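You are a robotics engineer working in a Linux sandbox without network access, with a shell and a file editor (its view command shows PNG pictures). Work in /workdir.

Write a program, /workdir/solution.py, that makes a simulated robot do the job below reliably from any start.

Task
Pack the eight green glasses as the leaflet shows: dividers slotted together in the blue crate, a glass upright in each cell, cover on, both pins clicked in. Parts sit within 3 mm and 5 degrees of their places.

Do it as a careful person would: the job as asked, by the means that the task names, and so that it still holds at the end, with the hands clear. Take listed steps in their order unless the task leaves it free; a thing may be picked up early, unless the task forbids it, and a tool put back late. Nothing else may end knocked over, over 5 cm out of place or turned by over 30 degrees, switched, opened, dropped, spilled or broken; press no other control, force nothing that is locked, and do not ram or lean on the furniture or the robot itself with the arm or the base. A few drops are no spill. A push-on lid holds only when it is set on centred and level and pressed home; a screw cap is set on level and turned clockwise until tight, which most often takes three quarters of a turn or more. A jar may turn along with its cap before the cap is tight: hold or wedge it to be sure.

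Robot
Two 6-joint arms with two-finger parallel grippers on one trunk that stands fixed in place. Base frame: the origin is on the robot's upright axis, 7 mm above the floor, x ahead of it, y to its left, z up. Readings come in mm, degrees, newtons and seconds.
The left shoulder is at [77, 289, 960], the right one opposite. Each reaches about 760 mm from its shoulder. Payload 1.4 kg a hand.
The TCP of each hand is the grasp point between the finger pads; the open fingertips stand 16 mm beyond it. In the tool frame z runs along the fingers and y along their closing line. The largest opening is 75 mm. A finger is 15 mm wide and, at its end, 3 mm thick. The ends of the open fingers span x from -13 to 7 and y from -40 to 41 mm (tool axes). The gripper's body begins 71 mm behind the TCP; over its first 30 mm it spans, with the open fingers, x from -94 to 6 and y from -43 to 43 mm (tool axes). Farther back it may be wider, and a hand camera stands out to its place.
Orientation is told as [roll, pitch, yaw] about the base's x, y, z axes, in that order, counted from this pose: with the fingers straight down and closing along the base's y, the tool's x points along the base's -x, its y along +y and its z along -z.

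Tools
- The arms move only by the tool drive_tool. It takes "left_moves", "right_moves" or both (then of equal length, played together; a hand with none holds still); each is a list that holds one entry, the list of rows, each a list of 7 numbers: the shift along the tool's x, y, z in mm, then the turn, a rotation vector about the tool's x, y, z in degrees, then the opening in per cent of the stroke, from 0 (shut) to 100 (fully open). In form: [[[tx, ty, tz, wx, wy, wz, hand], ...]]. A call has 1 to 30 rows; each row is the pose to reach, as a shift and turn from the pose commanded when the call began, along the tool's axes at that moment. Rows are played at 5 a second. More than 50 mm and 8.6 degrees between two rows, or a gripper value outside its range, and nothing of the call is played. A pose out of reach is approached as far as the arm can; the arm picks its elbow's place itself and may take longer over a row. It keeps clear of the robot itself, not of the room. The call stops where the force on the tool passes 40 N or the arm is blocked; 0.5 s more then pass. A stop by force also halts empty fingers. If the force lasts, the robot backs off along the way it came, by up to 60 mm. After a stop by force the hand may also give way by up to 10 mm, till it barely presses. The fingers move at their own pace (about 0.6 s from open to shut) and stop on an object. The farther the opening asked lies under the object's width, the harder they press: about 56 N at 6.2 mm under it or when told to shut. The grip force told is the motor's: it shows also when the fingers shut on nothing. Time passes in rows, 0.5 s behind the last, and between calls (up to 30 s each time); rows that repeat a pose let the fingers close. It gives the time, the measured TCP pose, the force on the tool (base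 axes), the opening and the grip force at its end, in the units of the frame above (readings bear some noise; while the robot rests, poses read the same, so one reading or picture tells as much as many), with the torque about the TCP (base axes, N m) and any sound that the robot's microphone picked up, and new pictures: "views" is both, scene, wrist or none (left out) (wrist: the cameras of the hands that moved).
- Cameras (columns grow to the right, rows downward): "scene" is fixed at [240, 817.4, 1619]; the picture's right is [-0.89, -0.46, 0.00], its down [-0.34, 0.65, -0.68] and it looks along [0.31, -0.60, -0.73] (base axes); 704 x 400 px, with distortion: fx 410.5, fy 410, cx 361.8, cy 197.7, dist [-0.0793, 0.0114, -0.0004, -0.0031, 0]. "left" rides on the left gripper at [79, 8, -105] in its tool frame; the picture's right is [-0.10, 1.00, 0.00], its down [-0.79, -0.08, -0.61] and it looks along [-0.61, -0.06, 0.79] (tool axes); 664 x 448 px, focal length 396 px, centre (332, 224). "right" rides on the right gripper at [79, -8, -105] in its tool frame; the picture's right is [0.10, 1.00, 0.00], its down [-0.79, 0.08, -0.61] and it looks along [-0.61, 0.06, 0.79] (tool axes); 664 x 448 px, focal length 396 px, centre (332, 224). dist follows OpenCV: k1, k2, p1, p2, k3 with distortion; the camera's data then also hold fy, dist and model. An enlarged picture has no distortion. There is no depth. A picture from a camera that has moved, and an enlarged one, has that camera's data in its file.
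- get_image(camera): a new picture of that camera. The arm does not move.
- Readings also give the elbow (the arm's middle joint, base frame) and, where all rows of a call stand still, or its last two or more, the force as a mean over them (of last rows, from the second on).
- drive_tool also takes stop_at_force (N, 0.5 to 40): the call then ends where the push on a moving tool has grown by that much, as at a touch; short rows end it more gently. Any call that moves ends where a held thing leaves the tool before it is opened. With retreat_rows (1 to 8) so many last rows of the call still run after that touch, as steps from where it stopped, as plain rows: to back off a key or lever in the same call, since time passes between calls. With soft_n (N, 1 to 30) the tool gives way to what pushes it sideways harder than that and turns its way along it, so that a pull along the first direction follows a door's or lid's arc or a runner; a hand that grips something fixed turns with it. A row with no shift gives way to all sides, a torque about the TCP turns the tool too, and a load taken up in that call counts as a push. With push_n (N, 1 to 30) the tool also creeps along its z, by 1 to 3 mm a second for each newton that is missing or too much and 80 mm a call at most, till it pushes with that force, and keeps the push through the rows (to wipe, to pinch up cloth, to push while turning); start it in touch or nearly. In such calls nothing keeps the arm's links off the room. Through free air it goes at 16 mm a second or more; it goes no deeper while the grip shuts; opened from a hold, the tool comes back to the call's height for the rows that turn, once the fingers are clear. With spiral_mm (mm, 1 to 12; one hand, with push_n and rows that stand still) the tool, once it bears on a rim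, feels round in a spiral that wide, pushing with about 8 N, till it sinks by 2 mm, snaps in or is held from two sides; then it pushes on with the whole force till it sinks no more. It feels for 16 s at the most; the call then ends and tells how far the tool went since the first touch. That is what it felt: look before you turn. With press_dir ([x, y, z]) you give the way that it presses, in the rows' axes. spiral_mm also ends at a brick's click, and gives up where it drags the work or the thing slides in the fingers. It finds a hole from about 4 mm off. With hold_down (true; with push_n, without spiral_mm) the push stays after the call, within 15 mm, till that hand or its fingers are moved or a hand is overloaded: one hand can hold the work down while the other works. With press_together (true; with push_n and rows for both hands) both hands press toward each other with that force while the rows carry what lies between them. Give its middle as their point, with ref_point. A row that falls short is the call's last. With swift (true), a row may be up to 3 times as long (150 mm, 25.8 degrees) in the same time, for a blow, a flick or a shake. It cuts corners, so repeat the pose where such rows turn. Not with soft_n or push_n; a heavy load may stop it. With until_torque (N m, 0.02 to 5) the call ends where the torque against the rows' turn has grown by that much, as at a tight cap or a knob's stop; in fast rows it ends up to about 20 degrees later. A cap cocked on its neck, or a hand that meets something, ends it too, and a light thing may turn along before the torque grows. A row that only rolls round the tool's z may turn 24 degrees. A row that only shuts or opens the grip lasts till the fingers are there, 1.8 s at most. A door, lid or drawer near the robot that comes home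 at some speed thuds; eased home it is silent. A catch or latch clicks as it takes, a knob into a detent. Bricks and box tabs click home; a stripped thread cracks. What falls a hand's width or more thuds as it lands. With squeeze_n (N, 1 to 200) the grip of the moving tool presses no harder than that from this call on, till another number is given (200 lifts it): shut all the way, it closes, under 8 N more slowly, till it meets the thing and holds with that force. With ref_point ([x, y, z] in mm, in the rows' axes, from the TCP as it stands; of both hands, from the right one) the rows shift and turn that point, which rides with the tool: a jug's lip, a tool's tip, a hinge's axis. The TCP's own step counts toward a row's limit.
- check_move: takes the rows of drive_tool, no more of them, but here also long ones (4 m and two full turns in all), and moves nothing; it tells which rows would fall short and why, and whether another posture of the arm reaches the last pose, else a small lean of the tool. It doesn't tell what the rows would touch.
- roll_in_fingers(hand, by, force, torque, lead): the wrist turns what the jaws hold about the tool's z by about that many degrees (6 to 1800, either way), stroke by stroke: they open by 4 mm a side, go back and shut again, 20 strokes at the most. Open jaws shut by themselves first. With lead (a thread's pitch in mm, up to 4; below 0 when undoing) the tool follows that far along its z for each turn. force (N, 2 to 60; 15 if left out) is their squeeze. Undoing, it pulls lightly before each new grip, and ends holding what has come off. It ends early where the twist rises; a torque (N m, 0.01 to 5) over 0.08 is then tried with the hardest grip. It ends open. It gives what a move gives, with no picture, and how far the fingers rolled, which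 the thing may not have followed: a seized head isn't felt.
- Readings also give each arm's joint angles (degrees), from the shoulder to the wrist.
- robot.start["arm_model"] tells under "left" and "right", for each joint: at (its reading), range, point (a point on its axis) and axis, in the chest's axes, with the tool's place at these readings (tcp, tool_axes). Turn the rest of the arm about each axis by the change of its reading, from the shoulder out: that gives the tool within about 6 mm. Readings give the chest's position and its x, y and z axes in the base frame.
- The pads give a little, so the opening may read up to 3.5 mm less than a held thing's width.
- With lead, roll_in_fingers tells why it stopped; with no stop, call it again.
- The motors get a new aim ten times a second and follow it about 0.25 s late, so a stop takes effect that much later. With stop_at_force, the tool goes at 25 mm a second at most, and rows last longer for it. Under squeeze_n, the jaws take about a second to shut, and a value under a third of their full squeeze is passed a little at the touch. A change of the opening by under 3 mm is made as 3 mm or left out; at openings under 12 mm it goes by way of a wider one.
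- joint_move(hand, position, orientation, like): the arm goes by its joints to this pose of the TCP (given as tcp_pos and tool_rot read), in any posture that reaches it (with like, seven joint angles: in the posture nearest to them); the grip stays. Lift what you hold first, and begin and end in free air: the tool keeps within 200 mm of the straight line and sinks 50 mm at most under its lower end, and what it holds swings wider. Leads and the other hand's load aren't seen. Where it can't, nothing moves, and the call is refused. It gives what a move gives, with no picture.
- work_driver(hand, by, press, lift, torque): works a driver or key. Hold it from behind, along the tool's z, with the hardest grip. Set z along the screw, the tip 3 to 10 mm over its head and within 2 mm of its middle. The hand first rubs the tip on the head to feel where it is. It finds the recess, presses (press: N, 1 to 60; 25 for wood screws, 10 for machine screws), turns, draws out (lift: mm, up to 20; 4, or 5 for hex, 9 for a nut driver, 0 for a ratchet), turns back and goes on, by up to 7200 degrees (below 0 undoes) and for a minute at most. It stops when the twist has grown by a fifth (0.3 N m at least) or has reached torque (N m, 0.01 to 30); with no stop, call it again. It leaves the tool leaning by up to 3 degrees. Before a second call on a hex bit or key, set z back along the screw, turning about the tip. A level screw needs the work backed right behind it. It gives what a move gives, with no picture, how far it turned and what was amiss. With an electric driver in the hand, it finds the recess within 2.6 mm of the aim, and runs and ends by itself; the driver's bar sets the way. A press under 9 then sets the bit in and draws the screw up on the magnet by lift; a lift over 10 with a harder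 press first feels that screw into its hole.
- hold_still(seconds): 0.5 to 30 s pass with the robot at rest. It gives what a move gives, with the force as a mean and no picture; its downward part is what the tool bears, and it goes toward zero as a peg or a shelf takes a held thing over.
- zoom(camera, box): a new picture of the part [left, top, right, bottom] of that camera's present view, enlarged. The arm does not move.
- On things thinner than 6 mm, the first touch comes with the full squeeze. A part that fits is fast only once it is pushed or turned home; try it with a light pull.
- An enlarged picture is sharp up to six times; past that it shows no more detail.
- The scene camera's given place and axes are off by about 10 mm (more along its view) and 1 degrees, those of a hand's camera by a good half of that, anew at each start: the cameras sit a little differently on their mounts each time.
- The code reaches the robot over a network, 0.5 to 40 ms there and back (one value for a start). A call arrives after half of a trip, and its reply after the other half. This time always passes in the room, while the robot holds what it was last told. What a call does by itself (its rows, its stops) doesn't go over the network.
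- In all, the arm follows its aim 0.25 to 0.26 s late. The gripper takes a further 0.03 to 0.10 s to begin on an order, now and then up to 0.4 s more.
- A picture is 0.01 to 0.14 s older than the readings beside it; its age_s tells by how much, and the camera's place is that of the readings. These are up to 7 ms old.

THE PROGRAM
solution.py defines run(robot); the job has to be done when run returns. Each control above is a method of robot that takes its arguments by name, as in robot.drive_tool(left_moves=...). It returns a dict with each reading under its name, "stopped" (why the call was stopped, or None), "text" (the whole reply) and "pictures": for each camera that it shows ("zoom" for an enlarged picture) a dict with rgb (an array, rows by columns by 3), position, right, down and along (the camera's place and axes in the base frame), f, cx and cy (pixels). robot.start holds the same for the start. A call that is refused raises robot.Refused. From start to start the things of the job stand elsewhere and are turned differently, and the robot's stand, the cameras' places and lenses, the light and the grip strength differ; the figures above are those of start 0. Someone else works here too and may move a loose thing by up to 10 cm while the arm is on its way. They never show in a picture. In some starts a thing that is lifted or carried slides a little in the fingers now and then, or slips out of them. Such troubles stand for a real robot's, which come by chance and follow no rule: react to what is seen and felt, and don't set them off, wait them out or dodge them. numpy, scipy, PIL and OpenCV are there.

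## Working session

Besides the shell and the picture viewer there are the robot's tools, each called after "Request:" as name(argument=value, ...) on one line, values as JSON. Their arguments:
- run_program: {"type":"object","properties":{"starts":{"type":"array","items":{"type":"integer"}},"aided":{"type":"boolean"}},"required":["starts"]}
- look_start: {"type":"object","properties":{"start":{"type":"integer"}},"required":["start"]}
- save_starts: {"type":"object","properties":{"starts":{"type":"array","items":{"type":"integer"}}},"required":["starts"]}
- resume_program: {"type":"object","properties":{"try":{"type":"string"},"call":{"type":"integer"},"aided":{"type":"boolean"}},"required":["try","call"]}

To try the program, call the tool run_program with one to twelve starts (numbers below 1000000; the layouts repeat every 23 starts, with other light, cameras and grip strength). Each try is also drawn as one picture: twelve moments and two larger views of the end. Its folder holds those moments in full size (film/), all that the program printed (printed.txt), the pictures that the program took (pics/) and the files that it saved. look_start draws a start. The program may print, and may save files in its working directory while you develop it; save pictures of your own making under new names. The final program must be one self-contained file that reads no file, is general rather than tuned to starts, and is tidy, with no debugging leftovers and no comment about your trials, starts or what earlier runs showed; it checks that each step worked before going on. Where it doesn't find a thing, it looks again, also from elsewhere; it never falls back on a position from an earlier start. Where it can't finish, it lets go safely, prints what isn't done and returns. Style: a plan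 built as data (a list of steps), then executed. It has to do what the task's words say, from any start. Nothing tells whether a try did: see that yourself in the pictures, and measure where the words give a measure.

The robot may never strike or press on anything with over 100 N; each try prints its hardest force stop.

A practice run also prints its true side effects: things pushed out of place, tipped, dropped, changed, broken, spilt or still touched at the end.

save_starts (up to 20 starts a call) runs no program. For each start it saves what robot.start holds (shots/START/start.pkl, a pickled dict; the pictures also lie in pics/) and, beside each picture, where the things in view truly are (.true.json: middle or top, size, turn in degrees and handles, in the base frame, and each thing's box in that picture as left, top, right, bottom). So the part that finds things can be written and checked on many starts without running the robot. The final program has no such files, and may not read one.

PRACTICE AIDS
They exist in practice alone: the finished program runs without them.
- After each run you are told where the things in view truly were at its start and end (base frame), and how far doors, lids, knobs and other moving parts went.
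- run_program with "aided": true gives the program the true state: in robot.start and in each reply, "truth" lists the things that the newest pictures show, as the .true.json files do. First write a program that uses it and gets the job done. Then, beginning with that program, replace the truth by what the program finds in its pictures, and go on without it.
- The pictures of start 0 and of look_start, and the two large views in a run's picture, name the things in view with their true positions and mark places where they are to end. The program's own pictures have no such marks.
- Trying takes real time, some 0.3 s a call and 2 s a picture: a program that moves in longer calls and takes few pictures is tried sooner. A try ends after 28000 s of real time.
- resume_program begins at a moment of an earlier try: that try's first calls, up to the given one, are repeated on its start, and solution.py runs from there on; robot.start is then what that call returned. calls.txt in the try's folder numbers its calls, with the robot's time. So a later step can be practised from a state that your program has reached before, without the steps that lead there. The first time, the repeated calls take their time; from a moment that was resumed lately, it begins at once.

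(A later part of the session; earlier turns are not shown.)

```bash
cd /workdir && cat src/b_things.py src/c_vision.py
```

```text
# ---------------------------------------------------------------- kinds of things

def grips(places, leans):
    """Tool poses on a thing: at these (x, z) places, closing along its y and leaning camera-down about that line."""
    return np.array([shift(x, 0, z) @ spin(y=-lean) @ pose(axes=FINGERS_DOWN) for x, z in places for lean in leans])


def bite(tools, depth):
    """The same grips, drawn back till the fingertips reach `depth` under each place."""
    lowest = (tools[:, 2, :3] @ FINGER_BACK.T).min(1)
    return np.array([tool @ shift(z=(depth + low) / -tool[2, 2]) for tool, low in zip(tools, lowest)])


def ring(levels, count=8):
    return np.concatenate([circle(UP * z, radius, 1, ANY, count).points for z, radius in levels])


def lattice(low, high, step=34.0):
    return np.array(list(itertools.product(*(np.linspace(a, b, 1 + math.ceil((b - a) / step))
                                             for a, b in zip(low, high)))))


@dataclass(eq=False)
class Kind:
    """What a sort of thing looks like, how much room it takes and how it is handled."""
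    name: str
    count: int
    shape: object
    bulk: list
    grips: object = ()
    widths: object = 0.0  # between the fingers, for each grip
    qualms: object = 0.0  # how much worse than the best each grip is
    weight: float = 0.0
    entry: float = 0.0  # how far over its seat it meets the seat's rim
    lift: float = 0.0  # how far it goes straight up and down
    round: bool = False
    opaque: object = None  # the corners of what can't be seen through, where that is not all of it

    def __post_init__(self):
        self.hull = np.concatenate([ring([(low[2], high[0]), (high[2], high[0])], 12) if self.round
                                    else lattice(low, high) for low, high in self.bulk])
        self.opaque = self.hull if self.opaque is None else self.opaque
        self.middle = (self.hull.min(0) + self.hull.max(0)) / 2
        self.twins = np.array([spin(z=angle) for angle in range(0, 360, 10 if self.round else 180)])
        self.holds = self.twins[:, None] @ np.reshape(self.grips, (-1, 4, 4))
        self.widths, self.qualms = (np.broadcast_to(values, len(self.grips)) for values in (self.widths, self.qualms))


def divider(name, count, half, slots, slots_up, offsets):
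    tools = bite(grips([(x, DIVIDER_HEIGHT - 8) for x in offsets], range(-30, 41, 5)), 8)
    return Kind(name, count, divider_shape(half, slots, slots_up), [box(half, 1.5, 0, DIVIDER_HEIGHT)], tools,
                widths=3, qualms=0.2 * (tools[:, 0, 3] / 30) ** 2, weight=half / 300, entry=CRATE_TOP - FLOOR, lift=62)


def pin_grips():
    """The grips, their widths and their qualms. Those by collar, head or both ends free a pin that lies hemmed in."""
    across = (75, 90, 105, -75, -90, -105)
    groups = [(grips([(0, 29)], (15, 30, 40, 46, 50, 55, 60, 125, -45, -50, -55, -125, *across)), 21, 0),
              (grips([(0, 29)], (0, -15)), 21, 0.8),  # the head hides the tip from the camera
              (grips([(0, 19), (0, 39)], across), 20.5, 1.5),
              ([shift(z=PIN_LENGTH / 2) @ spin(x=way) for way in (90, -90)], PIN_LENGTH, 2)]
    tools, widths, qualms = zip(*((tool @ shift(1, 0, -9.5), *rest) for tools, *rest in groups for tool in tools))
    return np.array(tools), widths, qualms


LONG = divider('long divider', 1, LONG_HALF, (PITCH, 0, -PITCH), True, (-38, -28, 26, 36))
SHORT = divider('short divider', 3, SHORT_HALF, (0,), False, (-36, -28, -20))
GLASS = Kind('glass', 8, glass_shape, [box(GLASS_RADIUS, GLASS_RADIUS, 0, GLASS_HEIGHT)],
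             grips([(0, GLASS_HEIGHT - 8)], range(-30, 66, 5)) @ shift(1.5, 0, -3.5),
             widths=48.5, weight=1.6, entry=CRATE_TOP - FLOOR, lift=85, round=True)
COVER = Kind('cover', 1, cover_shape(),
             [box(COVER_LENGTH, COVER_WIDTH, 0, COVER_HEIGHT), box(CRATE_LENGTH, TAB_WIDTH, 0, TAB),
              box(HANDLE_LENGTH, 7, COVER_HEIGHT, HANDLE_TOP)],
             bite(grips([(0, HANDLE_TOP - 10)], range(-30, 46, 5)), 9),
             widths=14, weight=2.0, entry=CRATE_TOP - LEDGE, lift=55,
             opaque=corners(*box(HANDLE_LENGTH, 7, COVER_HEIGHT, HANDLE_TOP)))
PIN = Kind('pin', 2, Turned(PIN_PROFILE, RED), [box(10.5, 10.5, PIN_SHAFT, PIN_LENGTH), box(4, 4, 0, PIN_SHAFT)],
           *pin_grips(), weight=0.1, entry=PIN_SHAFT, lift=62, round=True)
CRATE = Kind('crate', 1, EMPTY_CRATE, [box(CRATE_BODY, CRATE_WIDTH, 0, FLOOR), *EMPTY_CRATE.blocks],
             shift(y=(INNER_WIDTH + CRATE_WIDTH) / 2) @ bite(grips([(-30, 28), (30, 28)], range(-30, 41, 10)), 12),
             widths=9, weight=4.4, lift=25)
HOLDER = Kind('pin holder', 1, holder_shape(), [box(*HOLDER_SIZE[:2], 0, HOLDER_SIZE[2])])


class Thing:
    def __init__(self, kind, frame):
        if kind.round:
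            frame = frame @ spin(z=math.degrees(math.atan2(frame[2, 1], frame[2, 0])))  # its y is level
        self.kind, self.frame = kind, frame
        self.seat = None  # its pose in the crate's frame, once it is there

    @property
    def middle(self):
        return apply(self.frame, self.kind.middle)

    @property
    def hull(self):
        return apply(self.frame, self.kind.hull)

    def contains(self, point):
        size = np.maximum(self.kind.hull.max(0) - self.kind.middle, 14) * 1.1
        return (abs(apply(inverse(self.frame), point) - self.kind.middle) < size).all()

# ---------------------------------------------------------------- pictures

Fit = namedtuple('Fit', 'frame share count spread')


class Picture:
    """A white-balanced picture from a hand's camera, whose pose in the room is `eye`."""

    def __init__(self, data, eye, gains):
        self.rgb = np.asarray(data['rgb'])
        self.focal, self.centre = data['f'], np.array([data['cx'], data['cy']]) - 0.5
        self.eye, self.gains = eye, np.float32(gains)
        self.clear = np.zeros(self.rgb.shape[:2], np.uint8)
        self.clear[3:-3, 3:-3] = 1

    def project(self, points):
        seen = apply(inverse(self.eye), points)
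        return seen[..., :2] / np.maximum(seen[..., 2:], 5.0) * self.focal + self.centre

    def rays(self, pixels):
        flat = (np.asarray(pixels, float) - self.centre) / self.focal
        return unit(np.concatenate([flat, np.ones_like(flat[..., :1])], -1) @ self.eye[:3, :3].T)

    def hide(self, hulls, margin=5):
        """Marks what lies behind these convex bodies as not seen."""
        for hull in hulls:
            outline = cv2.convexHull(np.round(self.project(hull)).astype(np.int32))
            cv2.fillConvexPoly(self.clear, outline, 0)
            cv2.polylines(self.clear, [outline], True, 0, 2 * margin)

    def without(self, hulls):
        other = copy.copy(self)
        other.clear = self.clear.copy()
        other.hide(hulls)
        return other

    def scale(self, point):
        """Pixels to a millimetre at this point."""
        return self.focal / max(np.linalg.norm(point - self.eye[:3, 3]), 60)

    def sees(self, points):
        return sample(self.clear, self.project(points), cv2.INTER_NEAREST) > 0

    def colours(self, pixels):
        """Red, green, blue and the glasses' tint at these pixels."""
        rgb = sample(as_float(self), pixels)
        red, green, blue = np.moveaxis(np.log(rgb + 10), -1, 0)
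        return np.concatenate([rgb, 200 * np.clip(green - np.maximum(red, (red + blue) / 2), 0, 1)[..., None]], -1)


@lru_cache(maxsize=6)
def as_float(picture):
    return picture.rgb * picture.gains


@lru_cache(maxsize=40)
def mask(picture, colour):
    """Where the picture has this colour."""
    red, green, blue = cv2.split(cv2.log(cv2.GaussianBlur(as_float(picture), (0, 0), 0.8) + 10))
    if colour == 'blue':
        found = (blue - red > 0.33) & (blue - green > 0.13)
    elif colour == 'yellow':
        found = (green - blue > 0.36) & (red - green > -0.09) & (red - green < 0.45)
    elif colour == 'red':
        found = (red - green > 0.5) & (green - blue < 0.3)
    elif colour == 'teal':
        found = (green - red > 0.3) & (green - blue < 0.35 * (green - red)) & (blue - green < 0.1)
    else:
        found = (green - red > 0.1) & (green - (red + blue) / 2 > 0.09) & (green - blue > 0.35 * (green - red))
    return found.astype(np.uint8)


def sample(image, pixels, how=cv2.INTER_LINEAR):
    pixels = np.asarray(pixels, np.float32)
    if not pixels.size:
        return np.zeros(pixels.shape[:-1] + image.shape[2:], image.dtype)
    rows = pixels.reshape(len(pixels) if pixels.ndim > 2 else 1, -1, 2)
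    return cv2.remap(image, rows, None, how).reshape(pixels.shape[:-1] + image.shape[2:])


def seek_edges(picture, shape, frame, reach):
    """Looks across each visible edge of the shape for that edge in the picture.

    Gives the points whose edge was found, its pixel, normal and cue there, and how many were sought.
    """
    edges = shape(apply(inverse(frame), picture.eye[:3, 3]))
    edges = keep(edges, picture.sees(apply(frame, edges.points)))
    if len(edges.cue) < 4:
        return None
    pixels = picture.project(apply(frame, edges.points))
    along = unit(picture.project(apply(frame, edges.points + 0.1 * edges.along)) - pixels)
    normal = along[:, ::-1] * [-1, 1]
    normal[((picture.project(apply(frame, edges.points + 0.1 * edges.side)) - pixels) * normal).sum(1) < 0] *= -1
    rim = int(np.clip(3.6 * picture.focal / np.linalg.norm(apply(frame, edges.points[0]) - picture.eye[:3, 3]), 4, 14))
    offsets = np.arange(-round(2 * reach) - rim, round(2 * reach) + rim + 1) / 2
    spots = pixels[:, None] + normal[:, None] * offsets[:, None]
    profile = sum(picture.colours(spots + k * along[:, None]) for k in (-1.2, 0, 1.2)) / 3

    level = profile[..., :3].mean((1, 2), keepdims=True) + 1
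    profile[..., :3] = (profile[..., :3] / level) ** 2.2 * level / 2.2  # blur is even only in linear light

    def moved(by):
        return profile[:, rim + by:profile.shape[1] - rim + by]

    step = moved(2) - moved(-2)
    strength = np.einsum('nmc,nc->nm', step, CUE_WEIGHTS[edges.cue])
    strength[edges.cue == ANY] = np.linalg.norm(step[edges.cue == ANY, :, :3], axis=2)
    if RIM in edges.cue:
        core = np.mean([moved(k) for k in range(-(rim // 3), rim // 3 + 1)], 0)
        strength[edges.cue == RIM] = (core - (moved(rim) + moved(-rim)) / 2)[edges.cue == RIM, :, 3]
    offsets = offsets[rim:-rim]
    middle = strength[:, 1:-1]
    peaks = (middle >= strength[:, :-2]) & (middle > strength[:, 2:]) & (middle > 7)
    merit = np.sqrt(np.where(peaks, middle, 0)) * np.exp(-0.5 * (offsets[1:-1] / reach) ** 2)
    outside = np.einsum('nmc,nc->nm', moved(-4), CUE_WEIGHTS[edges.cue] * (edges.cue == YELLOW)[:, None])
    merit /= 1 + (np.maximum(outside[:, 1:-1], 0) / 15) ** 2
    found = np.flatnonzero(peaks.any(1))
    best = merit[found].argmax(1) + 1
    before, top, after = (strength[found, best + k] for k in (-1, 0, 1))
    offset = offsets[best] + 0.25 * (before - after) / (before - 2 * top + after)
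    return (edges.points[found], pixels[found] + normal[found] * offset[:, None], normal[found],
            edges.cue[found], len(pixels))


def nudge(change):
    return pose(change[:3], turn(change[3:]))


def difference(frame, other):
    """Shift and turn that lead from one frame to the other, in the first one's axes."""
    step = inverse(frame) @ other
    return np.r_[step[:3, 3], np.degrees(cv2.Rodrigues(step[:3, :3])[0].ravel())]


def misfit(picture, frame, points, pixels, normal):
    """How far the edges lie from where they were found, and how that changes with the frame."""
    local = inverse(picture.eye) @ frame
    seen = apply(local, points)
    scale = picture.focal / seen[:, 2:]
    error = ((pixels - seen[:, :2] * scale - picture.centre) * normal).sum(1)
    slope = np.c_[normal, -(normal * seen[:, :2]).sum(1) / seen[:, 2]] * scale @ local[:3, :3]
    return error, np.c_[slope, np.radians(np.cross(points, slope))]


def fit(pictures, shape, guess, freedom, reaches=(12, 7, 4, 2.5), start=None):
    """Moves the shape onto its edges in the pictures; `freedom` is how far the guess may be off."""
    frame = guess if start is None else start
    prior = np.diag(1 / np.square([*freedom, 0.25]))  # the last unknown is how far edges bleed, in pixels
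    for reach in reaches:
        found = [(p, seek_edges(p, shape, frame, reach)) for p in pictures]
        found = [(p, edges) for p, edges in found if edges]
        if not found:
            return Fit(guess, 0.0, 0, np.linalg.inv(prior)[:6, :6])
        signed, bleed = np.concatenate([edges[3] != ANY for _, edges in found]), 0.0
        for _ in range(4):
            error, slope = map(np.concatenate, zip(*(misfit(p, frame, *edges[:3]) for p, edges in found)))
            slope, left = np.c_[slope, signed], error - bleed * signed
            weighted = slope.T / (1 + (3 * left / reach) ** 2) ** 2 * (2.5 / reach) ** 2
            spread = np.linalg.inv(weighted @ slope + prior)
            *change, bleed = spread @ (weighted @ error - prior @ np.r_[difference(guess, frame), 0])
            frame = frame @ nudge(change)
    count = int((abs(left) < 0.4 * reach).sum())
    return Fit(frame, count / sum(edges[4] for _, edges in found), count, spread[:6, :6])


def refit(picture, shape, guess, slack, freedom, start=None):
    """Fits a shape whose edges may be `slack` mm from the guess."""
    reach = max(slack * picture.scale(guess[:3, 3]), 4)
    return fit([picture], shape, guess, freedom, np.geomspace(reach, 2.5, 2 + int(2 * math.log(reach / 2.5))), start)
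```

```bash
cd /workdir && cat src/d_arm.py
```

```text
# ---------------------------------------------------------------- one arm

class Trouble(Exception):
    """A step did not go as planned."""


STIFFNESS = np.radians([80.0, 80.0, 80.0, 10.0, 10.0, 10.0])  # N m per degree
FRICTION = np.array([0.2, 0.33, 0.22, 0.16, 0.18, 0.18])  # degrees by which each joint trails its command
# What makes the hand lie elsewhere than it is read: the foot's shift and tilt, the joints' offsets,
# the sag of three joints under their load, the first joint's play and the fingers' seat.
USUAL_ERRORS = np.r_[np.zeros(11), 0.03, 0.05, 0.25, -0.75, np.zeros(6)]
ERROR_SPREAD = np.r_[[5.0] * 3, [0.6] * 2, [1.0] * 3, [3.0] * 3, 0.02, 0.03, 0.15, 0.3, [1.0] * 3, [0.4] * 3]
Sighting = namedtuple('Sighting', 'joints lag crate weight')


def weight_torques(hand, joints):
    """The arm's own weight on shoulder, elbow and wrist, in N m."""
    _, at, axes = chain(hand, joints)
    places = np.array([(at[1] + at[2]) / 2, (at[2] + at[3]) / 2, 0.25 * at[3] + 0.75 * at[4] - 55 * axes[4],
                       at[4] + 55 * axes[5]])
    weights = np.array([1.47, 0.98, 0.47, 1.1]) * 0.00981
    out = np.array([axes[1, 1], -axes[1, 0], 0.0])
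    return np.array([weights[k:] @ (places[k:] - at[k + 1]) @ out for k in range(3)])


def true_pose(hand, joints, lag, errors):
    true = joints + errors[5:11] + np.clip(lag, -0.35, 0.35) * np.r_[errors[14], [-0.08] * 5]
    true[1:4] += errors[11:14] * weight_torques(hand, joints)
    foot = pose(ARM_FOOT[hand] + errors[:3], turn((errors[3], errors[4], 0))) @ pose(-ARM_FOOT[hand])
    return foot @ forward(hand, true) @ nudge(errors[15:])


def camera_pose(data):
    left, _, right = np.linalg.svd(np.array([data['right'], data['down'], data['along']]).T)
    return pose(data['position'], left @ right)


def eased(length):
    """Shares of a way that is `length` full rows long, with a gentle start and end."""
    steps = np.r_[0.4, np.ones(max(0, math.ceil(length - 1.1))), 0.5, 0.2] if length > 0.6 else np.ones(1)
    return np.cumsum(steps) / steps.sum()


class Arm:
    """Moves one hand to true poses in the room and takes its pictures."""

    def __init__(self, robot, hand):
        self.robot, self.hand = robot, hand
        self.errors, self.room = USUAL_ERRORS.copy(), np.eye(4)
        self.read(robot.start)
        self.aim, self.opening = self.reading, self.width
        self.told_mount = inverse(self.reading) @ camera_pose(robot.start['pictures'][hand])
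        self.mount = self.told_mount
        self.greys = []
        self.held, self.hold = None, np.eye(4)

    def read(self, reply):
        self.reading = pose(reply[self.hand + '_tcp_pos'], axes_of(reply[self.hand + '_tool_rot']))
        self.width = reply[self.hand + '_gripper_width']
        self.heard = reply.get('text', '')

    @property
    def joints(self):
        return backward(self.hand, self.reading)[0]

    @property
    def lag(self):
        return backward(self.hand, self.aim)[0] - self.joints

    @property
    def tool(self):
        return self.room @ true_pose(self.hand, self.joints, self.lag, self.errors)

    def tool_at(self, joints):
        return self.room @ true_pose(self.hand, joints, np.zeros(6), self.errors)

    def reach(self, tools):
        """Roughly the joints for many true poses, and the room left to the arm's limits."""
        foot = self.room @ pose(ARM_FOOT[self.hand] + self.errors[:3], turn((*self.errors[3:5], 0)))
        offsets = self.errors[5:11] + np.r_[0, self.errors[11:14] * [10, 5, 0.5], 0, 0]
        return backward(self.hand, pose(ARM_FOOT[self.hand]) @ inverse(foot) @ tools, offsets)

    def joints_for(self, goal):
        joints = self.reach(goal)[0]
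        for _ in range(3):
            joints = joints + self.reach(goal)[0] - self.reach(self.tool_at(joints))[0]
        return joints

    def jump(self, aim):
        """Goes by the joints, in free air; after it the commanded pose is known exactly."""
        self.read(self.robot.joint_move(hand=self.hand, position=aim[:3, 3].tolist(),
                                        orientation=rpy_of(aim).tolist()))
        self.aim = aim

    def play(self, aims, **options):
        """Commands these poses, one to a row."""
        path = [self.aim]
        for aim in aims:
            start, step = path[-1], difference(path[-1], aim)
            parts = max(1, math.ceil(max(np.linalg.norm(step[:3]) / 48, np.linalg.norm(step[3:]) / 8.3)))
            path += [start @ nudge(step * (k + 1) / parts) for k in range(parts)]
        opening = float(np.clip(100 * self.opening / STROKE, 0, 100))
        for first in range(1, len(path), 30):
            rows = [difference(self.aim, aim).tolist() + [opening] for aim in path[first:first + 30]]
            reply = self.robot.drive_tool(**{self.hand + '_moves': [rows]}, **options)
            self.read(reply)
            self.aim = path[first:first + 30][-1]
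            if reply['stopped']:
                self.aim = self.reading
                raise Trouble(f'the {self.hand} arm was stopped: {reply["stopped"]}')

    def give(self, joints, force, point=(0, 0, 0)):
        """How far the commands must lead the joints for this point of the tool to exert that force."""
        tool, at, axes = chain(self.hand, joints)
        return np.cross(axes, apply(tool, point) - at) @ force / 1000 / STIFFNESS

    def follow(self, way, **options):
        if self.held:
            middle = apply(self.hold, self.held.kind.middle)
            way = [joints + self.give(joints, UP * self.held.kind.weight, middle) for joints in way]
        self.play([forward(self.hand, joints) for joints in way], **options)

    def slide(self, goal, pace=12.0):
        """Goes straight to a true pose, `pace` mm a row, leading each joint by its friction."""
        start = self.tool
        step = difference(start, goal)
        length = max(np.linalg.norm(step[:3]) / pace, np.linalg.norm(step[3:]) / 5)
        way = np.array([self.joints_for(start @ nudge(step * share)) for share in (0, *eased(length))])
        self.follow(way[1:] + np.clip((way[1:] - way[0]) / 0.1, -1, 1) * FRICTION)

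    def settle(self, goal, within=0.8, pace=12.0):
        """Goes to a true pose in free air until the hand, and what it holds, is that near to it sideways."""
        points = apply(self.hold, self.held.kind.hull) if self.held else [(0, 0, 10)]
        extra = np.zeros(3)
        for attempt in range(7):
            misses = apply(goal, points) - apply(self.tool, points)
            if np.hypot(*misses.T[:2]).max() < within + 0.08 * attempt and abs(misses[:, 2].mean()) < 1.5 * within:
                break
            extra += 0.4 * np.clip(misses.mean(0), -3, 3) * (attempt > 0)
            self.slide(pose(extra) @ goal, pace)

    def press(self, force):
        """Presses straight down with about this force."""
        lead = self.give(self.joints, -UP * force, (0, 0, 10))
        start, end = backward(self.hand, self.aim)[0], self.joints + lead + np.clip(lead, -FRICTION, FRICTION)
        self.follow([start + (end - start) * share for share in (*eased(abs(end - start).max() / 1.2), 1)])

    def grip(self, width, **options):
        rows = 2 + int(abs(width - self.width) / 20)
        self.opening = width
        self.play([self.aim] * rows, **options)

    def picture(self, box=None):
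        if box is None:
            data = self.robot.get_image(camera=self.hand)['pictures'][self.hand]
            self.reading = camera_pose(data) @ inverse(self.told_mount)
            grey = np.median(np.asarray(data['rgb'])[-10:, 260:400].reshape(-1, 3), 0) + 1.0
            self.greys.append(grey / grey.mean())
        else:
            data = self.robot.zoom(camera=self.hand, box=box)['pictures']['zoom']
        picture = Picture(data, self.tool @ self.mount, 1 / np.median(self.greys, 0))
        picture.hide([apply(self.tool, hull) for hull in gripper_hulls(self.width)])
        return picture

    def find_fingers(self):
        """Learns from the open fingers' outline how the camera sits on the hand."""
        picture = self.picture()
        picture.eye, picture.clear[:] = self.told_mount, 1
        edges = finger_edges(self.width)
        starts = [pose(self.told_mount[:3, :3] @ offset)
                  for offset in itertools.product((0, -4, 4), (0, -4, 4), (0, -10, 10))]
        for start in starts:
            found = fit([picture], lambda eye: edges, np.eye(4), (8, 8, 8, 0.3, 0.3, 0.3), (16, 10, 6, 3, 2), start)
            if found.share > 0.82:
                self.mount = inverse(found.frame) @ self.told_mount
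                return True
        return False

    def sighting(self, seen, spread):
        """A record of the crate's pose in the camera's frame, from where the arm is now."""
        spread = spread * 0.5 + np.diag([0.3, 0.3, 0.3, 0.06, 0.06, 0.06]) ** 2
        return Sighting(self.joints, self.lag, self.mount @ seen, np.linalg.cholesky(np.linalg.inv(spread)).T)

    def calibrate(self, sightings):
        """Finds the arm's errors with which all sightings show one level crate; gives it and their misses."""
        def seen(errors):
            return [true_pose(self.hand, s.joints, s.lag, errors) @ s.crate for s in sightings]

        first = levelled(seen(self.errors)[-1])

        def crate(x):
            return first @ nudge([*x[-4:-1], 0, 0, x[-1]])

        def misses(x):
            return [difference(facing(crate(x), frame), frame) for frame in seen(USUAL_ERRORS + x[:-4] * ERROR_SPREAD)]

        def cost(x):
            return np.concatenate([s.weight @ miss for s, miss in zip(sightings, misses(x))] + [x[:-4]])

        def lengths(costs):
            return np.linalg.norm(costs[:6 * len(sightings)].reshape(-1, 6), axis=1)

        x = np.r_[(self.errors - USUAL_ERRORS) / ERROR_SPREAD, np.zeros(4)]
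        for robust in (False, False, True, True):
            now = cost(x)
            slopes = np.array([(cost(x + step) - now) / 0.01 for step in 0.01 * np.eye(len(x))]).T
            trust = np.ones(len(now))
            if robust:
                trust[:6 * len(sightings)] = np.repeat(1 / np.hypot(1, lengths(now) / 5), 6)
            x -= np.linalg.lstsq(slopes * trust[:, None], now * trust, rcond=None)[0]
        self.errors = USUAL_ERRORS + x[:-4] * ERROR_SPREAD
        return crate(x), lengths(cost(x))
```

```bash
cd /workdir && cat src/e_find.py src/f_bench.py
```

```text
# ---------------------------------------------------------------- finding things

class Grid:
    """Level cells over the reach of the arms."""

    def __init__(self, cell):
        self.cell, self.corner = cell, np.array([100.0, -900.0])
        self.xy = np.stack(np.meshgrid(np.arange(100, 920, cell), np.arange(-900, 900, cell), indexing='ij'), -1)

    def level(self, height):
        return np.concatenate([self.xy, np.full(self.xy.shape[:2] + (1,), height)], -1).astype(np.float32)

    def at(self, values, points):
        cells = (np.asarray(points)[..., :2] - self.corner) / self.cell
        return sample(values.astype(np.float32), cells[..., ::-1])

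    def flatten(self, picture, image, height):
        """The image as it would lie on a level plane, and where that plane is seen."""
        local = inverse(picture.eye)
        lens = np.array([[picture.focal, 0, picture.centre[0]], [0, picture.focal, picture.centre[1]], [0, 0, 1]])
        warp = lens @ np.c_[local[:3, 1] * self.cell, local[:3, 0] * self.cell, apply(local, [*self.corner, height])]
        flat, seen = (cv2.warpPerspective(np.float32(source), warp, self.xy.shape[1::-1],
                                          flags=cv2.WARP_INVERSE_MAP | cv2.INTER_LINEAR)
                      for source in (image, picture.clear))
        seen *= apply(local, self.level(height))[..., 2] > 0
        return flat * seen, seen


COARSE, FINE = Grid(4.0), Grid(2.0)


def best_fit(fits, enough):
    """The best of these fits, or the first that is good enough."""
    best = None
    for found in fits:
        if best is None or found.share > best.share:
            best = found
        if best.share > enough:
            break
    return best


def find_crate(picture, table, shape, slack):
    """The best fit of the crate; `slack` is how many degrees the camera may be off."""
    blue, seen = COARSE.flatten(picture, mask(picture, 'blue'), table + 30)
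    votes = blue - 0.4 * seen
    spots = np.stack(np.meshgrid(*[np.arange(-50, 51) * COARSE.cell] * 2, indexing='ij'), -1)
    guesses = []
    for yaw in range(0, 180, 6):
        beyond = (abs(spots @ turn((0, 0, yaw))[:2, :2]) - [CRATE_LENGTH, CRATE_WIDTH]).max(-1)
        score = cv2.filter2D(votes, -1, np.float32(2 * (beyond < 0)) - (beyond < 16), borderType=cv2.BORDER_CONSTANT)
        best = np.unravel_index(score.argmax(), score.shape)
        guesses.append((score[best], shift(*COARSE.xy[best], table) @ spin(z=yaw)))
    score, guess = max(guesses, key=lambda pair: pair[0])
    if score < 400:
        return None
    toward = unit(picture.eye[:3, 3] - guess[:3, 3])
    freedom = (40, 40, 40, slack, slack, 10)
    starts = (pose(nearer * toward) @ guess @ shift(along) @ spin(z=yaw)
              for yaw, nearer, along in itertools.product((0, -5, 5), (0, -22, 22), (0, -18, 18)))
    found = best_fit((fit([picture], shape, guess, freedom, (20, 14, 10, 7, 5, 3.5, 2.5, 2.5), start)
                      for start in starts), 0.86)
    return found if found.share > 0.72 and found.count > 90 else None


def footprint(picture, image, heights):
    """The cells over which the image is set at all these heights, as far as they are seen."""
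    layers = [FINE.flatten(picture, image, height) for height in heights]
    return (np.all([(flat > 0.5) | (seen < 0.9) for flat, seen in layers], 0)
            & (np.sum([flat > 0.5 for flat, _ in layers], 0) > len(heights) / 2)).astype(np.uint8)


def patches(cells, least):
    """Middle, heading, length and width of each patch of at least this many cells."""
    count, labels, sizes, _ = cv2.connectedComponentsWithStats(cells)
    for label in range(1, count):
        if sizes[label, cv2.CC_STAT_AREA] >= least:
            middle, (a, b), angle = cv2.minAreaRect(np.float32(FINE.xy[labels == label]))
            yield middle, angle if a > b else angle + 90, max(a, b), min(a, b)


def find_dividers(kind, picture, table):
    yellow = cv2.dilate(mask(picture, 'yellow'), np.ones((3, 3)))
    cells = cv2.dilate(footprint(picture, yellow, table + BOARD + np.array([12, 24, 36])), np.ones((5, 5)))
    length = 2 * kind.hull[:, 0].max()
    for middle, yaw, seen, _ in patches(cells, 120):
        if 0.55 * length < seen < length + 45:
            guess = shift(*middle, table + BOARD) @ spin(z=yaw)
            yield best_fit((fit([picture], kind.shape, guess @ shift(side * (seen - 8 - length) / 2),
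                                (10, 8, 3, 1.5, 0.7, 4)) for side in (0, -1, 1)), 0.85)


def find_covers(kind, picture, table):
    cells = footprint(picture, mask(picture, 'blue'), table + BOARD + np.array([47, 53, 59]))
    for middle, yaw, length, width in patches(cells, 60):
        if 45 < length < 100 and width < 36:
            guess = shift(*middle, table + BOARD) @ spin(z=yaw)
            yield best_fit((fit([picture], kind.shape, guess @ spin(z=off), (8, 8, 5, 2, 2, 6), (16, 11, 7, 4, 2.5))
                            for off in (0, -5, 5)), 0.8)


def find_glasses(kind, picture, table):
    outlines, _ = cv2.findContours(cv2.morphologyEx(mask(picture, 'green'), cv2.MORPH_CLOSE, np.ones((9, 9))),
                                   cv2.RETR_EXTERNAL, cv2.CHAIN_APPROX_SIMPLE)
    green = cv2.drawContours(np.zeros_like(picture.clear), outlines, -1, 1, -1)
    tint = picture.colours(np.stack(np.meshgrid(*map(np.arange, green.shape[::-1])), -1))[..., 3]
    ridge = cv2.GaussianBlur(np.clip(cv2.morphologyEx(cv2.GaussianBlur(tint, (0, 0), 0.8), cv2.MORPH_TOPHAT,
                                                      np.ones((7, 7))) / 14 - 0.3, 0, 1), (0, 0), 1.5)
    depth = cv2.GaussianBlur(cv2.distanceTransform(footprint(picture, green, table + np.array([20, 40, 60])),
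                                                   cv2.DIST_L2, 5), (0, 0), 1.5) * FINE.cell
    stances = [shift(z=33 + lift) for lift in (0, BOARD)]
    stances += [shift(z=38) @ spin(z=way) @ spin(y=lean) for lean in (11, 22) for way in range(0, 360, 30)]
    stances = np.array([shift(x, y) @ stance @ shift(z=-33) for x in range(-12, 13, 2) for y in range(-12, 13, 2)
                        for stance in stances])
    rims, bodies, beside = (np.einsum('nij,mj->nmi', stances[:, :3, :3], points) + stances[:, None, :3, 3] for points in
                            (GLASS_RIM.points[::2], ring([(10, 15)]), ring([(0, 27)])))
    for cell in np.argwhere((depth > 10) & (depth >= ndimage.maximum_filter(depth, 19))):
        foot = np.array([*FINE.xy[tuple(cell)], table])
        score = sum(weight * sample(image, picture.project(points + foot)).mean(1) for weight, image, points in
                    ((1, ridge, rims), (0.2, green, bodies), (-0.2, green, beside)))
        upright = stances[:, 2, 2] > 0.999
        picks = [np.where(upright, score, -1).argmax(), *np.argsort(np.where(upright, 1, -score))[:3]]
        yield best_fit((fit([picture], kind.shape, pose(foot) @ stances[k],
                            (5, 5, 4, 1, 1, 1) if upright[k] else (7, 7, 3, 8, 8, 1), (6, 4, 2.5, 2.5))
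                        for k in picks), 0.8)


PIN_CORE = ring([(2, 2), (9, 2), (40, 9)])


def find_pins(kind, picture, table):
    red = cv2.morphologyEx(mask(picture, 'red'), cv2.MORPH_OPEN, np.ones((3, 3))) * picture.clear
    count, _, sizes, centres = cv2.connectedComponentsWithStats(red)
    for area, ray in zip(sizes[1:, cv2.CC_STAT_AREA], picture.rays(centres[1:])):
        def place(height):
            return picture.eye[:3, 3] + ray * (table + height - picture.eye[2, 3]) / ray[2]

        scale = picture.focal / np.linalg.norm(place(20) - picture.eye[:3, 3])
        if ray[2] < -0.3 and 200 < area / scale ** 2 < 1500:
            lying = [pose(place(15)) @ spin(z=way) @ spin(y=lean) @ shift(z=-27)
                     for way in range(0, 360, 15) for lean in (87, 67, 107)]
            lying.sort(key=lambda guess: -sample(red, picture.project(apply(guess, PIN_CORE))).mean())
            guesses = [(guess, (4, 5, 5, 10, 8, 1)) for guess in lying[:3]]
            guesses.append((pose(place(34)) @ shift(z=-30), (5, 5, 5, 2, 2, 1)))
            yield best_fit((fit([picture], kind.shape, guess, freedom, (5 * scale, 3 * scale, 3, 2.5))
                            for guess, freedom in guesses), 0.95)


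def find_holders(kind, picture, table):
    """The holder shows by its two holes, each of them dark or with a pin standing in it."""
    bright, seen = FINE.flatten(picture, cv2.log(cv2.GaussianBlur(as_float(picture).max(-1), (0, 0), 1) + 10),
                                table + BOARD + HOLDER_SIZE[2])
    dark = cv2.morphologyEx(bright, cv2.MORPH_BLACKHAT, np.ones((8, 8))) * (seen > 0.99) > 0.3
    holes = [middle for middle, _, length, width in patches(np.uint8(dark), 6) if length < 12 and width > 3.5]
    holes += [pin.frame[:2, 3] for pin in find_pins(PIN, picture, table) if tilt(pin.frame) < 20]
    for a, b in itertools.combinations(np.array(holes), 2):
        if abs(np.linalg.norm(b - a) - 2 * HOLDER_HOLE) < 5:
            guess = shift(*(a + b) / 2, table + BOARD) @ spin(z=math.degrees(math.atan2(*(b - a)[::-1])))
            yield fit([picture], kind.shape, guess, (3, 3, 2, 1, 1, 3), (5, 3, 2.5))


FINDERS = {LONG: find_dividers, SHORT: find_dividers, COVER: find_covers, GLASS: find_glasses, PIN: find_pins,
           HOLDER: find_holders}


def find(kind, pictures, table, known=()):
    """The things of this kind that the pictures show besides the known ones, the surest first."""
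    scored = []
    for picture in pictures:
        for found in FINDERS[kind](kind, picture, table):
            seen = picture.sees(apply(found.frame, kind.hull)).mean()
            if found.share > 0.55 and found.count > 24 and seen > 0.45:
                scored.append((found.share + 0.5 * seen, found.frame))
    things = []
    for _, frame in sorted(scored, key=lambda pair: -pair[0]):
        thing = Thing(kind, frame)
        if not any(other.contains(thing.middle) for other in [*known, *things] if FINDERS.get(other.kind) is FINDERS[kind]):
            things.append(thing)
    return things

# ---------------------------------------------------------------- the bench and the ways over it

Block = namedtuple('Block', 'frame half round')


def block(frame, low, high, is_round=False):
    low, high = np.array(low, float), np.array(high, float)
    return Block(frame @ pose((low + high) / 2), (high - low) / 2, is_round)


def blocks_of(kind, frame):
    return [block(frame, low, high, kind.round) for low, high in kind.bulk]


ROBOT_TOP = block(np.eye(4), (-100, -505, 780), (146, 505, 910))


def gaps(blocks, balls):
    """For each group of balls (x, y, z, radius), its distance from the nearest block."""
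    points, least = balls[..., :3], np.full(balls.shape[:-1], 200.0)
    low, high = points.reshape(-1, 3).min(0), points.reshape(-1, 3).max(0)
    for frame, half, is_round in blocks:
        if (np.maximum(low - frame[:3, 3], frame[:3, 3] - high) > abs(frame[:3, :3]) @ half + 80).any():
            continue
        beyond = abs((points - frame[:3, 3]) @ frame[:3, :3])
        if is_round:
            beyond[..., 0], beyond[..., 1] = np.hypot(beyond[..., 0], beyond[..., 1]), 0
        beyond -= half
        least = np.minimum(least, np.sqrt((np.maximum(beyond, 0) ** 2).sum(-1)) + np.minimum(beyond.max(-1), 0))
    return (least - balls[..., 3]).min(-1)


def balls_at(frames, balls):
    """The balls as they lie at each of many frames."""
    points = balls[..., :3] @ frames[:, :3, :3].transpose(0, 2, 1) + frames[:, None, :3, 3]
    return np.concatenate([points, np.broadcast_to(balls[..., 3:], points.shape[:2] + (1,))], -1)


def as_balls(points, radius=0.0):
    return np.c_[points, np.full(len(points), radius)]


def wrist_balls(hand, tools):
    palm = tools[:, :3, 3] - TOOL_SIDE * tools[:, :3, 0] - TOOL_LENGTH * tools[:, :3, 2]
    return as_balls(palm - 62 * unit(np.cross(np.cross(UP, palm - ARM_FOOT[hand]), tools[:, :3, 2])), 38)[:, None]


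class Bench:
    """What is known of the table and the things on it."""

    def __init__(self):
        self.table = ARM_FOOT['left'][2] - 220.0  # only to aim the first looks; then it is measured
        self.things = []
        self.clutter = []
        self.vacated = []  # points of the glasses' board on which glasses stood
        self.bare = np.zeros(COARSE.xy.shape[:2])  # how far the table is bare around each cell
        self.unseen(480.0)

    def unseen(self, middle):
        """Until the things are found, the hands keep well over the table and away from its back."""
        level = shift(z=self.table)
        self.clutter = [block(level, (150, -900, 0), (1000, 900, 95)),
                        block(level, (middle + 170, -900, 0), (1200, 900, 330))]

    def of(self, *kinds):
        return [thing for thing in self.things if thing.kind in kinds]

    def loose(self, kind):
        return [thing for thing in self.of(kind) if thing.seat is None]

    @property
    def crate(self):
        return self.of(CRATE)[0]

    @property
    def packed(self):
        return [thing for thing in self.things if thing.seat is not None]

    def crate_shape(self):
        """What shows of the crate as it is packed by now."""
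        if not self.packed:
            return EMPTY_CRATE
        covers = [placed(COVER.shape, thing.seat) for thing in self.packed if thing.kind is COVER]
        dividers = [placed(divider_top(thing.kind.hull[:, 0].max()), thing.seat)
                    for thing in self.packed if thing.kind in (LONG, SHORT)]
        return together([CRATE_FLANGES, *covers] if covers else [CRATE_RIM, *dividers])

    def set_crate(self, frame):
        self.crate.frame = facing(frame, self.crate.frame)
        for thing in self.packed:
            thing.frame = self.crate.frame @ thing.seat

    @property
    def fixed(self):
        return [ROBOT_TOP, block(shift(z=self.table), (100, -1000, -40), (1200, 1000, 0))] + self.clutter

    def blocks(self, skip=()):
        return [part for thing in self.things if thing not in skip for part in blocks_of(thing.kind, thing.frame)]

    def clearance(self, arm, tools):
        """How far hand, wrist and load stay from everything else at each of these poses."""
        balls = gripper_balls(max(arm.width, arm.opening))
        if arm.held:
            balls = np.r_[balls, as_balls(apply(arm.hold, arm.held.kind.hull))]
        return gaps(self.fixed + self.blocks([arm.held]),
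                    np.concatenate([balls_at(tools, balls), wrist_balls(arm.hand, tools)], 1))

    def travel(self, arm, goal):
        """Takes the hand to a true pose, in an arc over whatever is in the way."""
        start, end = backward(arm.hand, arm.aim)[0], arm.joints_for(goal)
        time = np.linspace(0, 1, 41)[:, None]
        options = []
        for arc in (0, 4, 9, 15, 23):
            share = np.clip((time - 0.1) / 0.8, 0, 1) if arc else time
            rise = np.sin(np.pi / 2 * np.clip(3 * np.minimum(time, 1 - time), 0, 1))
            way = start + (end - start) * share ** 2 * (3 - 2 * share) + arc * rise * [0, -1, 0, 1, 0, 0]
            way = np.clip(way, np.minimum(JOINT_LOW, np.minimum(start, end)), np.maximum(JOINT_HIGH, np.maximum(start, end)))
            tools = np.array([arm.tool_at(joints) for joints in way])
            free = self.clearance(arm, tools)
            gone = np.r_[0, np.cumsum(np.linalg.norm(np.diff(tools[:, :3, 3], axis=0), axis=1))]
            wanted = np.minimum(22, np.minimum(free[0] + 0.3 * gone, free[-1] + 0.3 * (gone[-1] - gone)) - 3)
            options.append(((wanted - free).max(), arc, way, tools))
            if options[-1][0] <= 0:
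                break
        _, _, way, tools = min(options, key=lambda option: option[0] + 0.1 * option[1])
        steps = np.array([difference(a, b) for a, b in zip(tools, tools[1:])])
        rows = np.maximum(np.linalg.norm(steps[:, :3], axis=1) / (30 if arm.held else 42),
                          np.linalg.norm(steps[:, 3:], axis=1) / 8)
        rows = np.r_[0, np.cumsum(rows + 1e-6)]
        arm.follow([[np.interp(share * rows[-1], rows, joint) for joint in way.T] for share in eased(rows[-1])]
                   + [end])

    def views(self, arm, points, distances, direction=UP, leans=(0, 12, 24, 36), pixel=(0, -95)):
        """Free tool poses that look at the points: the poses, their joints, the share seen and the lean."""
        target = np.mean(points, 0)
        sight = unit([*pixel, 396.0])
        aiming = pose(axes=Rotation.align_vectors([-UP], [sight])[0].as_matrix()) @ inverse(arm.mount)
        base = pose(target, Rotation.align_vectors([unit(direction)], [UP])[0].as_matrix())
        rolls = np.array([spin(z=roll) for roll in range(0, 360, 15)])
        seats = [(lean, base @ spin(z=around) @ spin(y=lean) @ shift(z=distance)) for distance in distances
                 for lean in leans for around in range(0, 360, 45 if lean else 360)]
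        tools = np.concatenate([seat @ rolls @ aiming for _, seat in seats])
        lean = np.repeat([lean for lean, _ in seats], len(rolls))
        joints, room = arm.reach(tools)
        good = np.flatnonzero((room > 4) & (abs(joints[:, 0]) < 95) & (joints[:, 1] > -25) & (joints[:, 2] < 140))
        if len(good):
            good = good[self.clearance(arm, tools[good]) > 22]
        return tools[good], joints[good], self.shares(arm, tools[good], points), lean[good]

    @staticmethod
    def shares(arm, tools, points):
        """How many of the points the hand's camera sees from each of these poses."""
        blank = Picture({'rgb': np.zeros((448, 664, 3), np.uint8), 'f': 396.0, 'cx': 332, 'cy': 224}, arm.mount, 1)
        load = [apply(arm.hold, arm.held.kind.opaque)] if arm.held else []
        blank.hide(gripper_hulls(arm.width if arm.held else arm.opening) + load, 12)
        blank.clear[:14] = 0
        return blank.sees((points - tools[:, None, :3, 3]) @ tools[:, :3, :3]).mean(-1)

    def look(self, arm, points, distances, direction=UP, **options):
        """A picture of the points from the handiest place that shows them well."""
        tools, joints, share, lean = self.views(arm, points, distances, direction, **options)
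        if not len(tools):
            raise Trouble(f'the {arm.hand} hand finds no place to look from')
        self.travel(arm, tools[np.argmin(0.3 * lean - 60 * share + 0.08 * abs(joints - arm.joints).max(1))])
        return arm.picture()

    def peek(self, arm, tool, points, heights=(0, 40)):
        """A picture of the points from near this pose, with the hand turned as it is there."""
        shifts = np.array([(x, y, z) for x in range(-160, 161, 32) for y in range(-160, 161, 32) for z in heights])
        tools = np.array([pose(offset) for offset in shifts]) @ tool
        merit = 600 * np.minimum(self.shares(arm, tools, points), 0.7) - np.linalg.norm(shifts, axis=1)
        merit -= 1000 * (arm.reach(tools)[1] < 0.5) + 20 * np.maximum(12 - self.clearance(arm, tools), 0)
        self.travel(arm, tools[merit.argmax()])
        return arm.picture()

    def map_table(self, albums):
        """Finds from each hand's pictures where the table is bare, and where a cloth lies on it."""
        def beside(thing):
            return (abs(apply(inverse(levelled(thing.frame)), COARSE.level(0))[..., :2]) - thing.kind.hull.max(0)[:2]).max(-1)

        around = beside(self.crate)
        bare, cloth = np.zeros((2,) + around.shape)
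        for pictures in albums:
            flats = []
            for picture in pictures:
                teal, seen = COARSE.flatten(picture, mask(picture, 'teal'), self.table + 30)
                cloth += teal - 0.5 * seen
                red, green, blue = cv2.split(cv2.log(cv2.GaussianBlur(as_float(picture), (0, 0), 1.5) + 10))
                crate, seen = COARSE.flatten(picture, mask(picture, 'blue'), self.table)
                tints = [COARSE.flatten(picture, image, self.table)[0] for image in (blue - red, blue - green, -green)]
                flats.append((np.stack(tints, -1), (seen > 0.99) & (crate < 0.01)))
            usual = np.median(np.concatenate([flat[seen & (around > 4) & (around < 40)] for flat, seen in flats]), 0)
            for flat, seen in flats:
                bare += seen * ((abs(flat - usual - [0.05, 0.03, 0.1]) < [0.1, 0.065, 0.4]).all(-1) - 0.45)
        bare = ndimage.binary_closing(ndimage.binary_opening(bare > 0) | (around < 4), iterations=2)
        for thing in self.of(COVER, LONG, SHORT):  # their board is nearly of the table's colour
            bare &= beside(thing) > (18 if thing.kind is COVER else 60)
        labels, _ = ndimage.label(bare)
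        self.bare = ndimage.distance_transform_edt(labels == labels.flat[around.argmin()]) * COARSE.cell
        cloth = ndimage.binary_opening(ndimage.binary_closing(cloth > 0, iterations=3), iterations=4)
        self.clutter = [self.backdrop()]
        for heap, height in ((cloth, 60), (ndimage.binary_erosion(cloth, iterations=6), 125)):
            for row in range(0, len(heap), 7):
                for part in ndimage.find_objects(np.uint8(heap[row:row + 7])):
                    cells = COARSE.xy[row:row + 7][part]
                    self.clutter.append(block(shift(z=self.table), (*cells[0, 0] - 2, 0), (*cells[-1, -1] + 2, height)))

    def backdrop(self):
        """What stands behind the things is not known, so the hands keep out of there."""
        yaw = np.median([wrap(heading(thing.frame), 180) for thing in self.of(LONG, SHORT, COVER)] or [0])
        frame = shift(z=self.table) @ spin(z=yaw)
        depth = max(apply(inverse(frame), thing.hull)[:, 0].max() for thing in self.of(CRATE, COVER, LONG, GLASS))
        return block(frame, (depth + 65, -1200, 0), (1400, 1200, 330))
```

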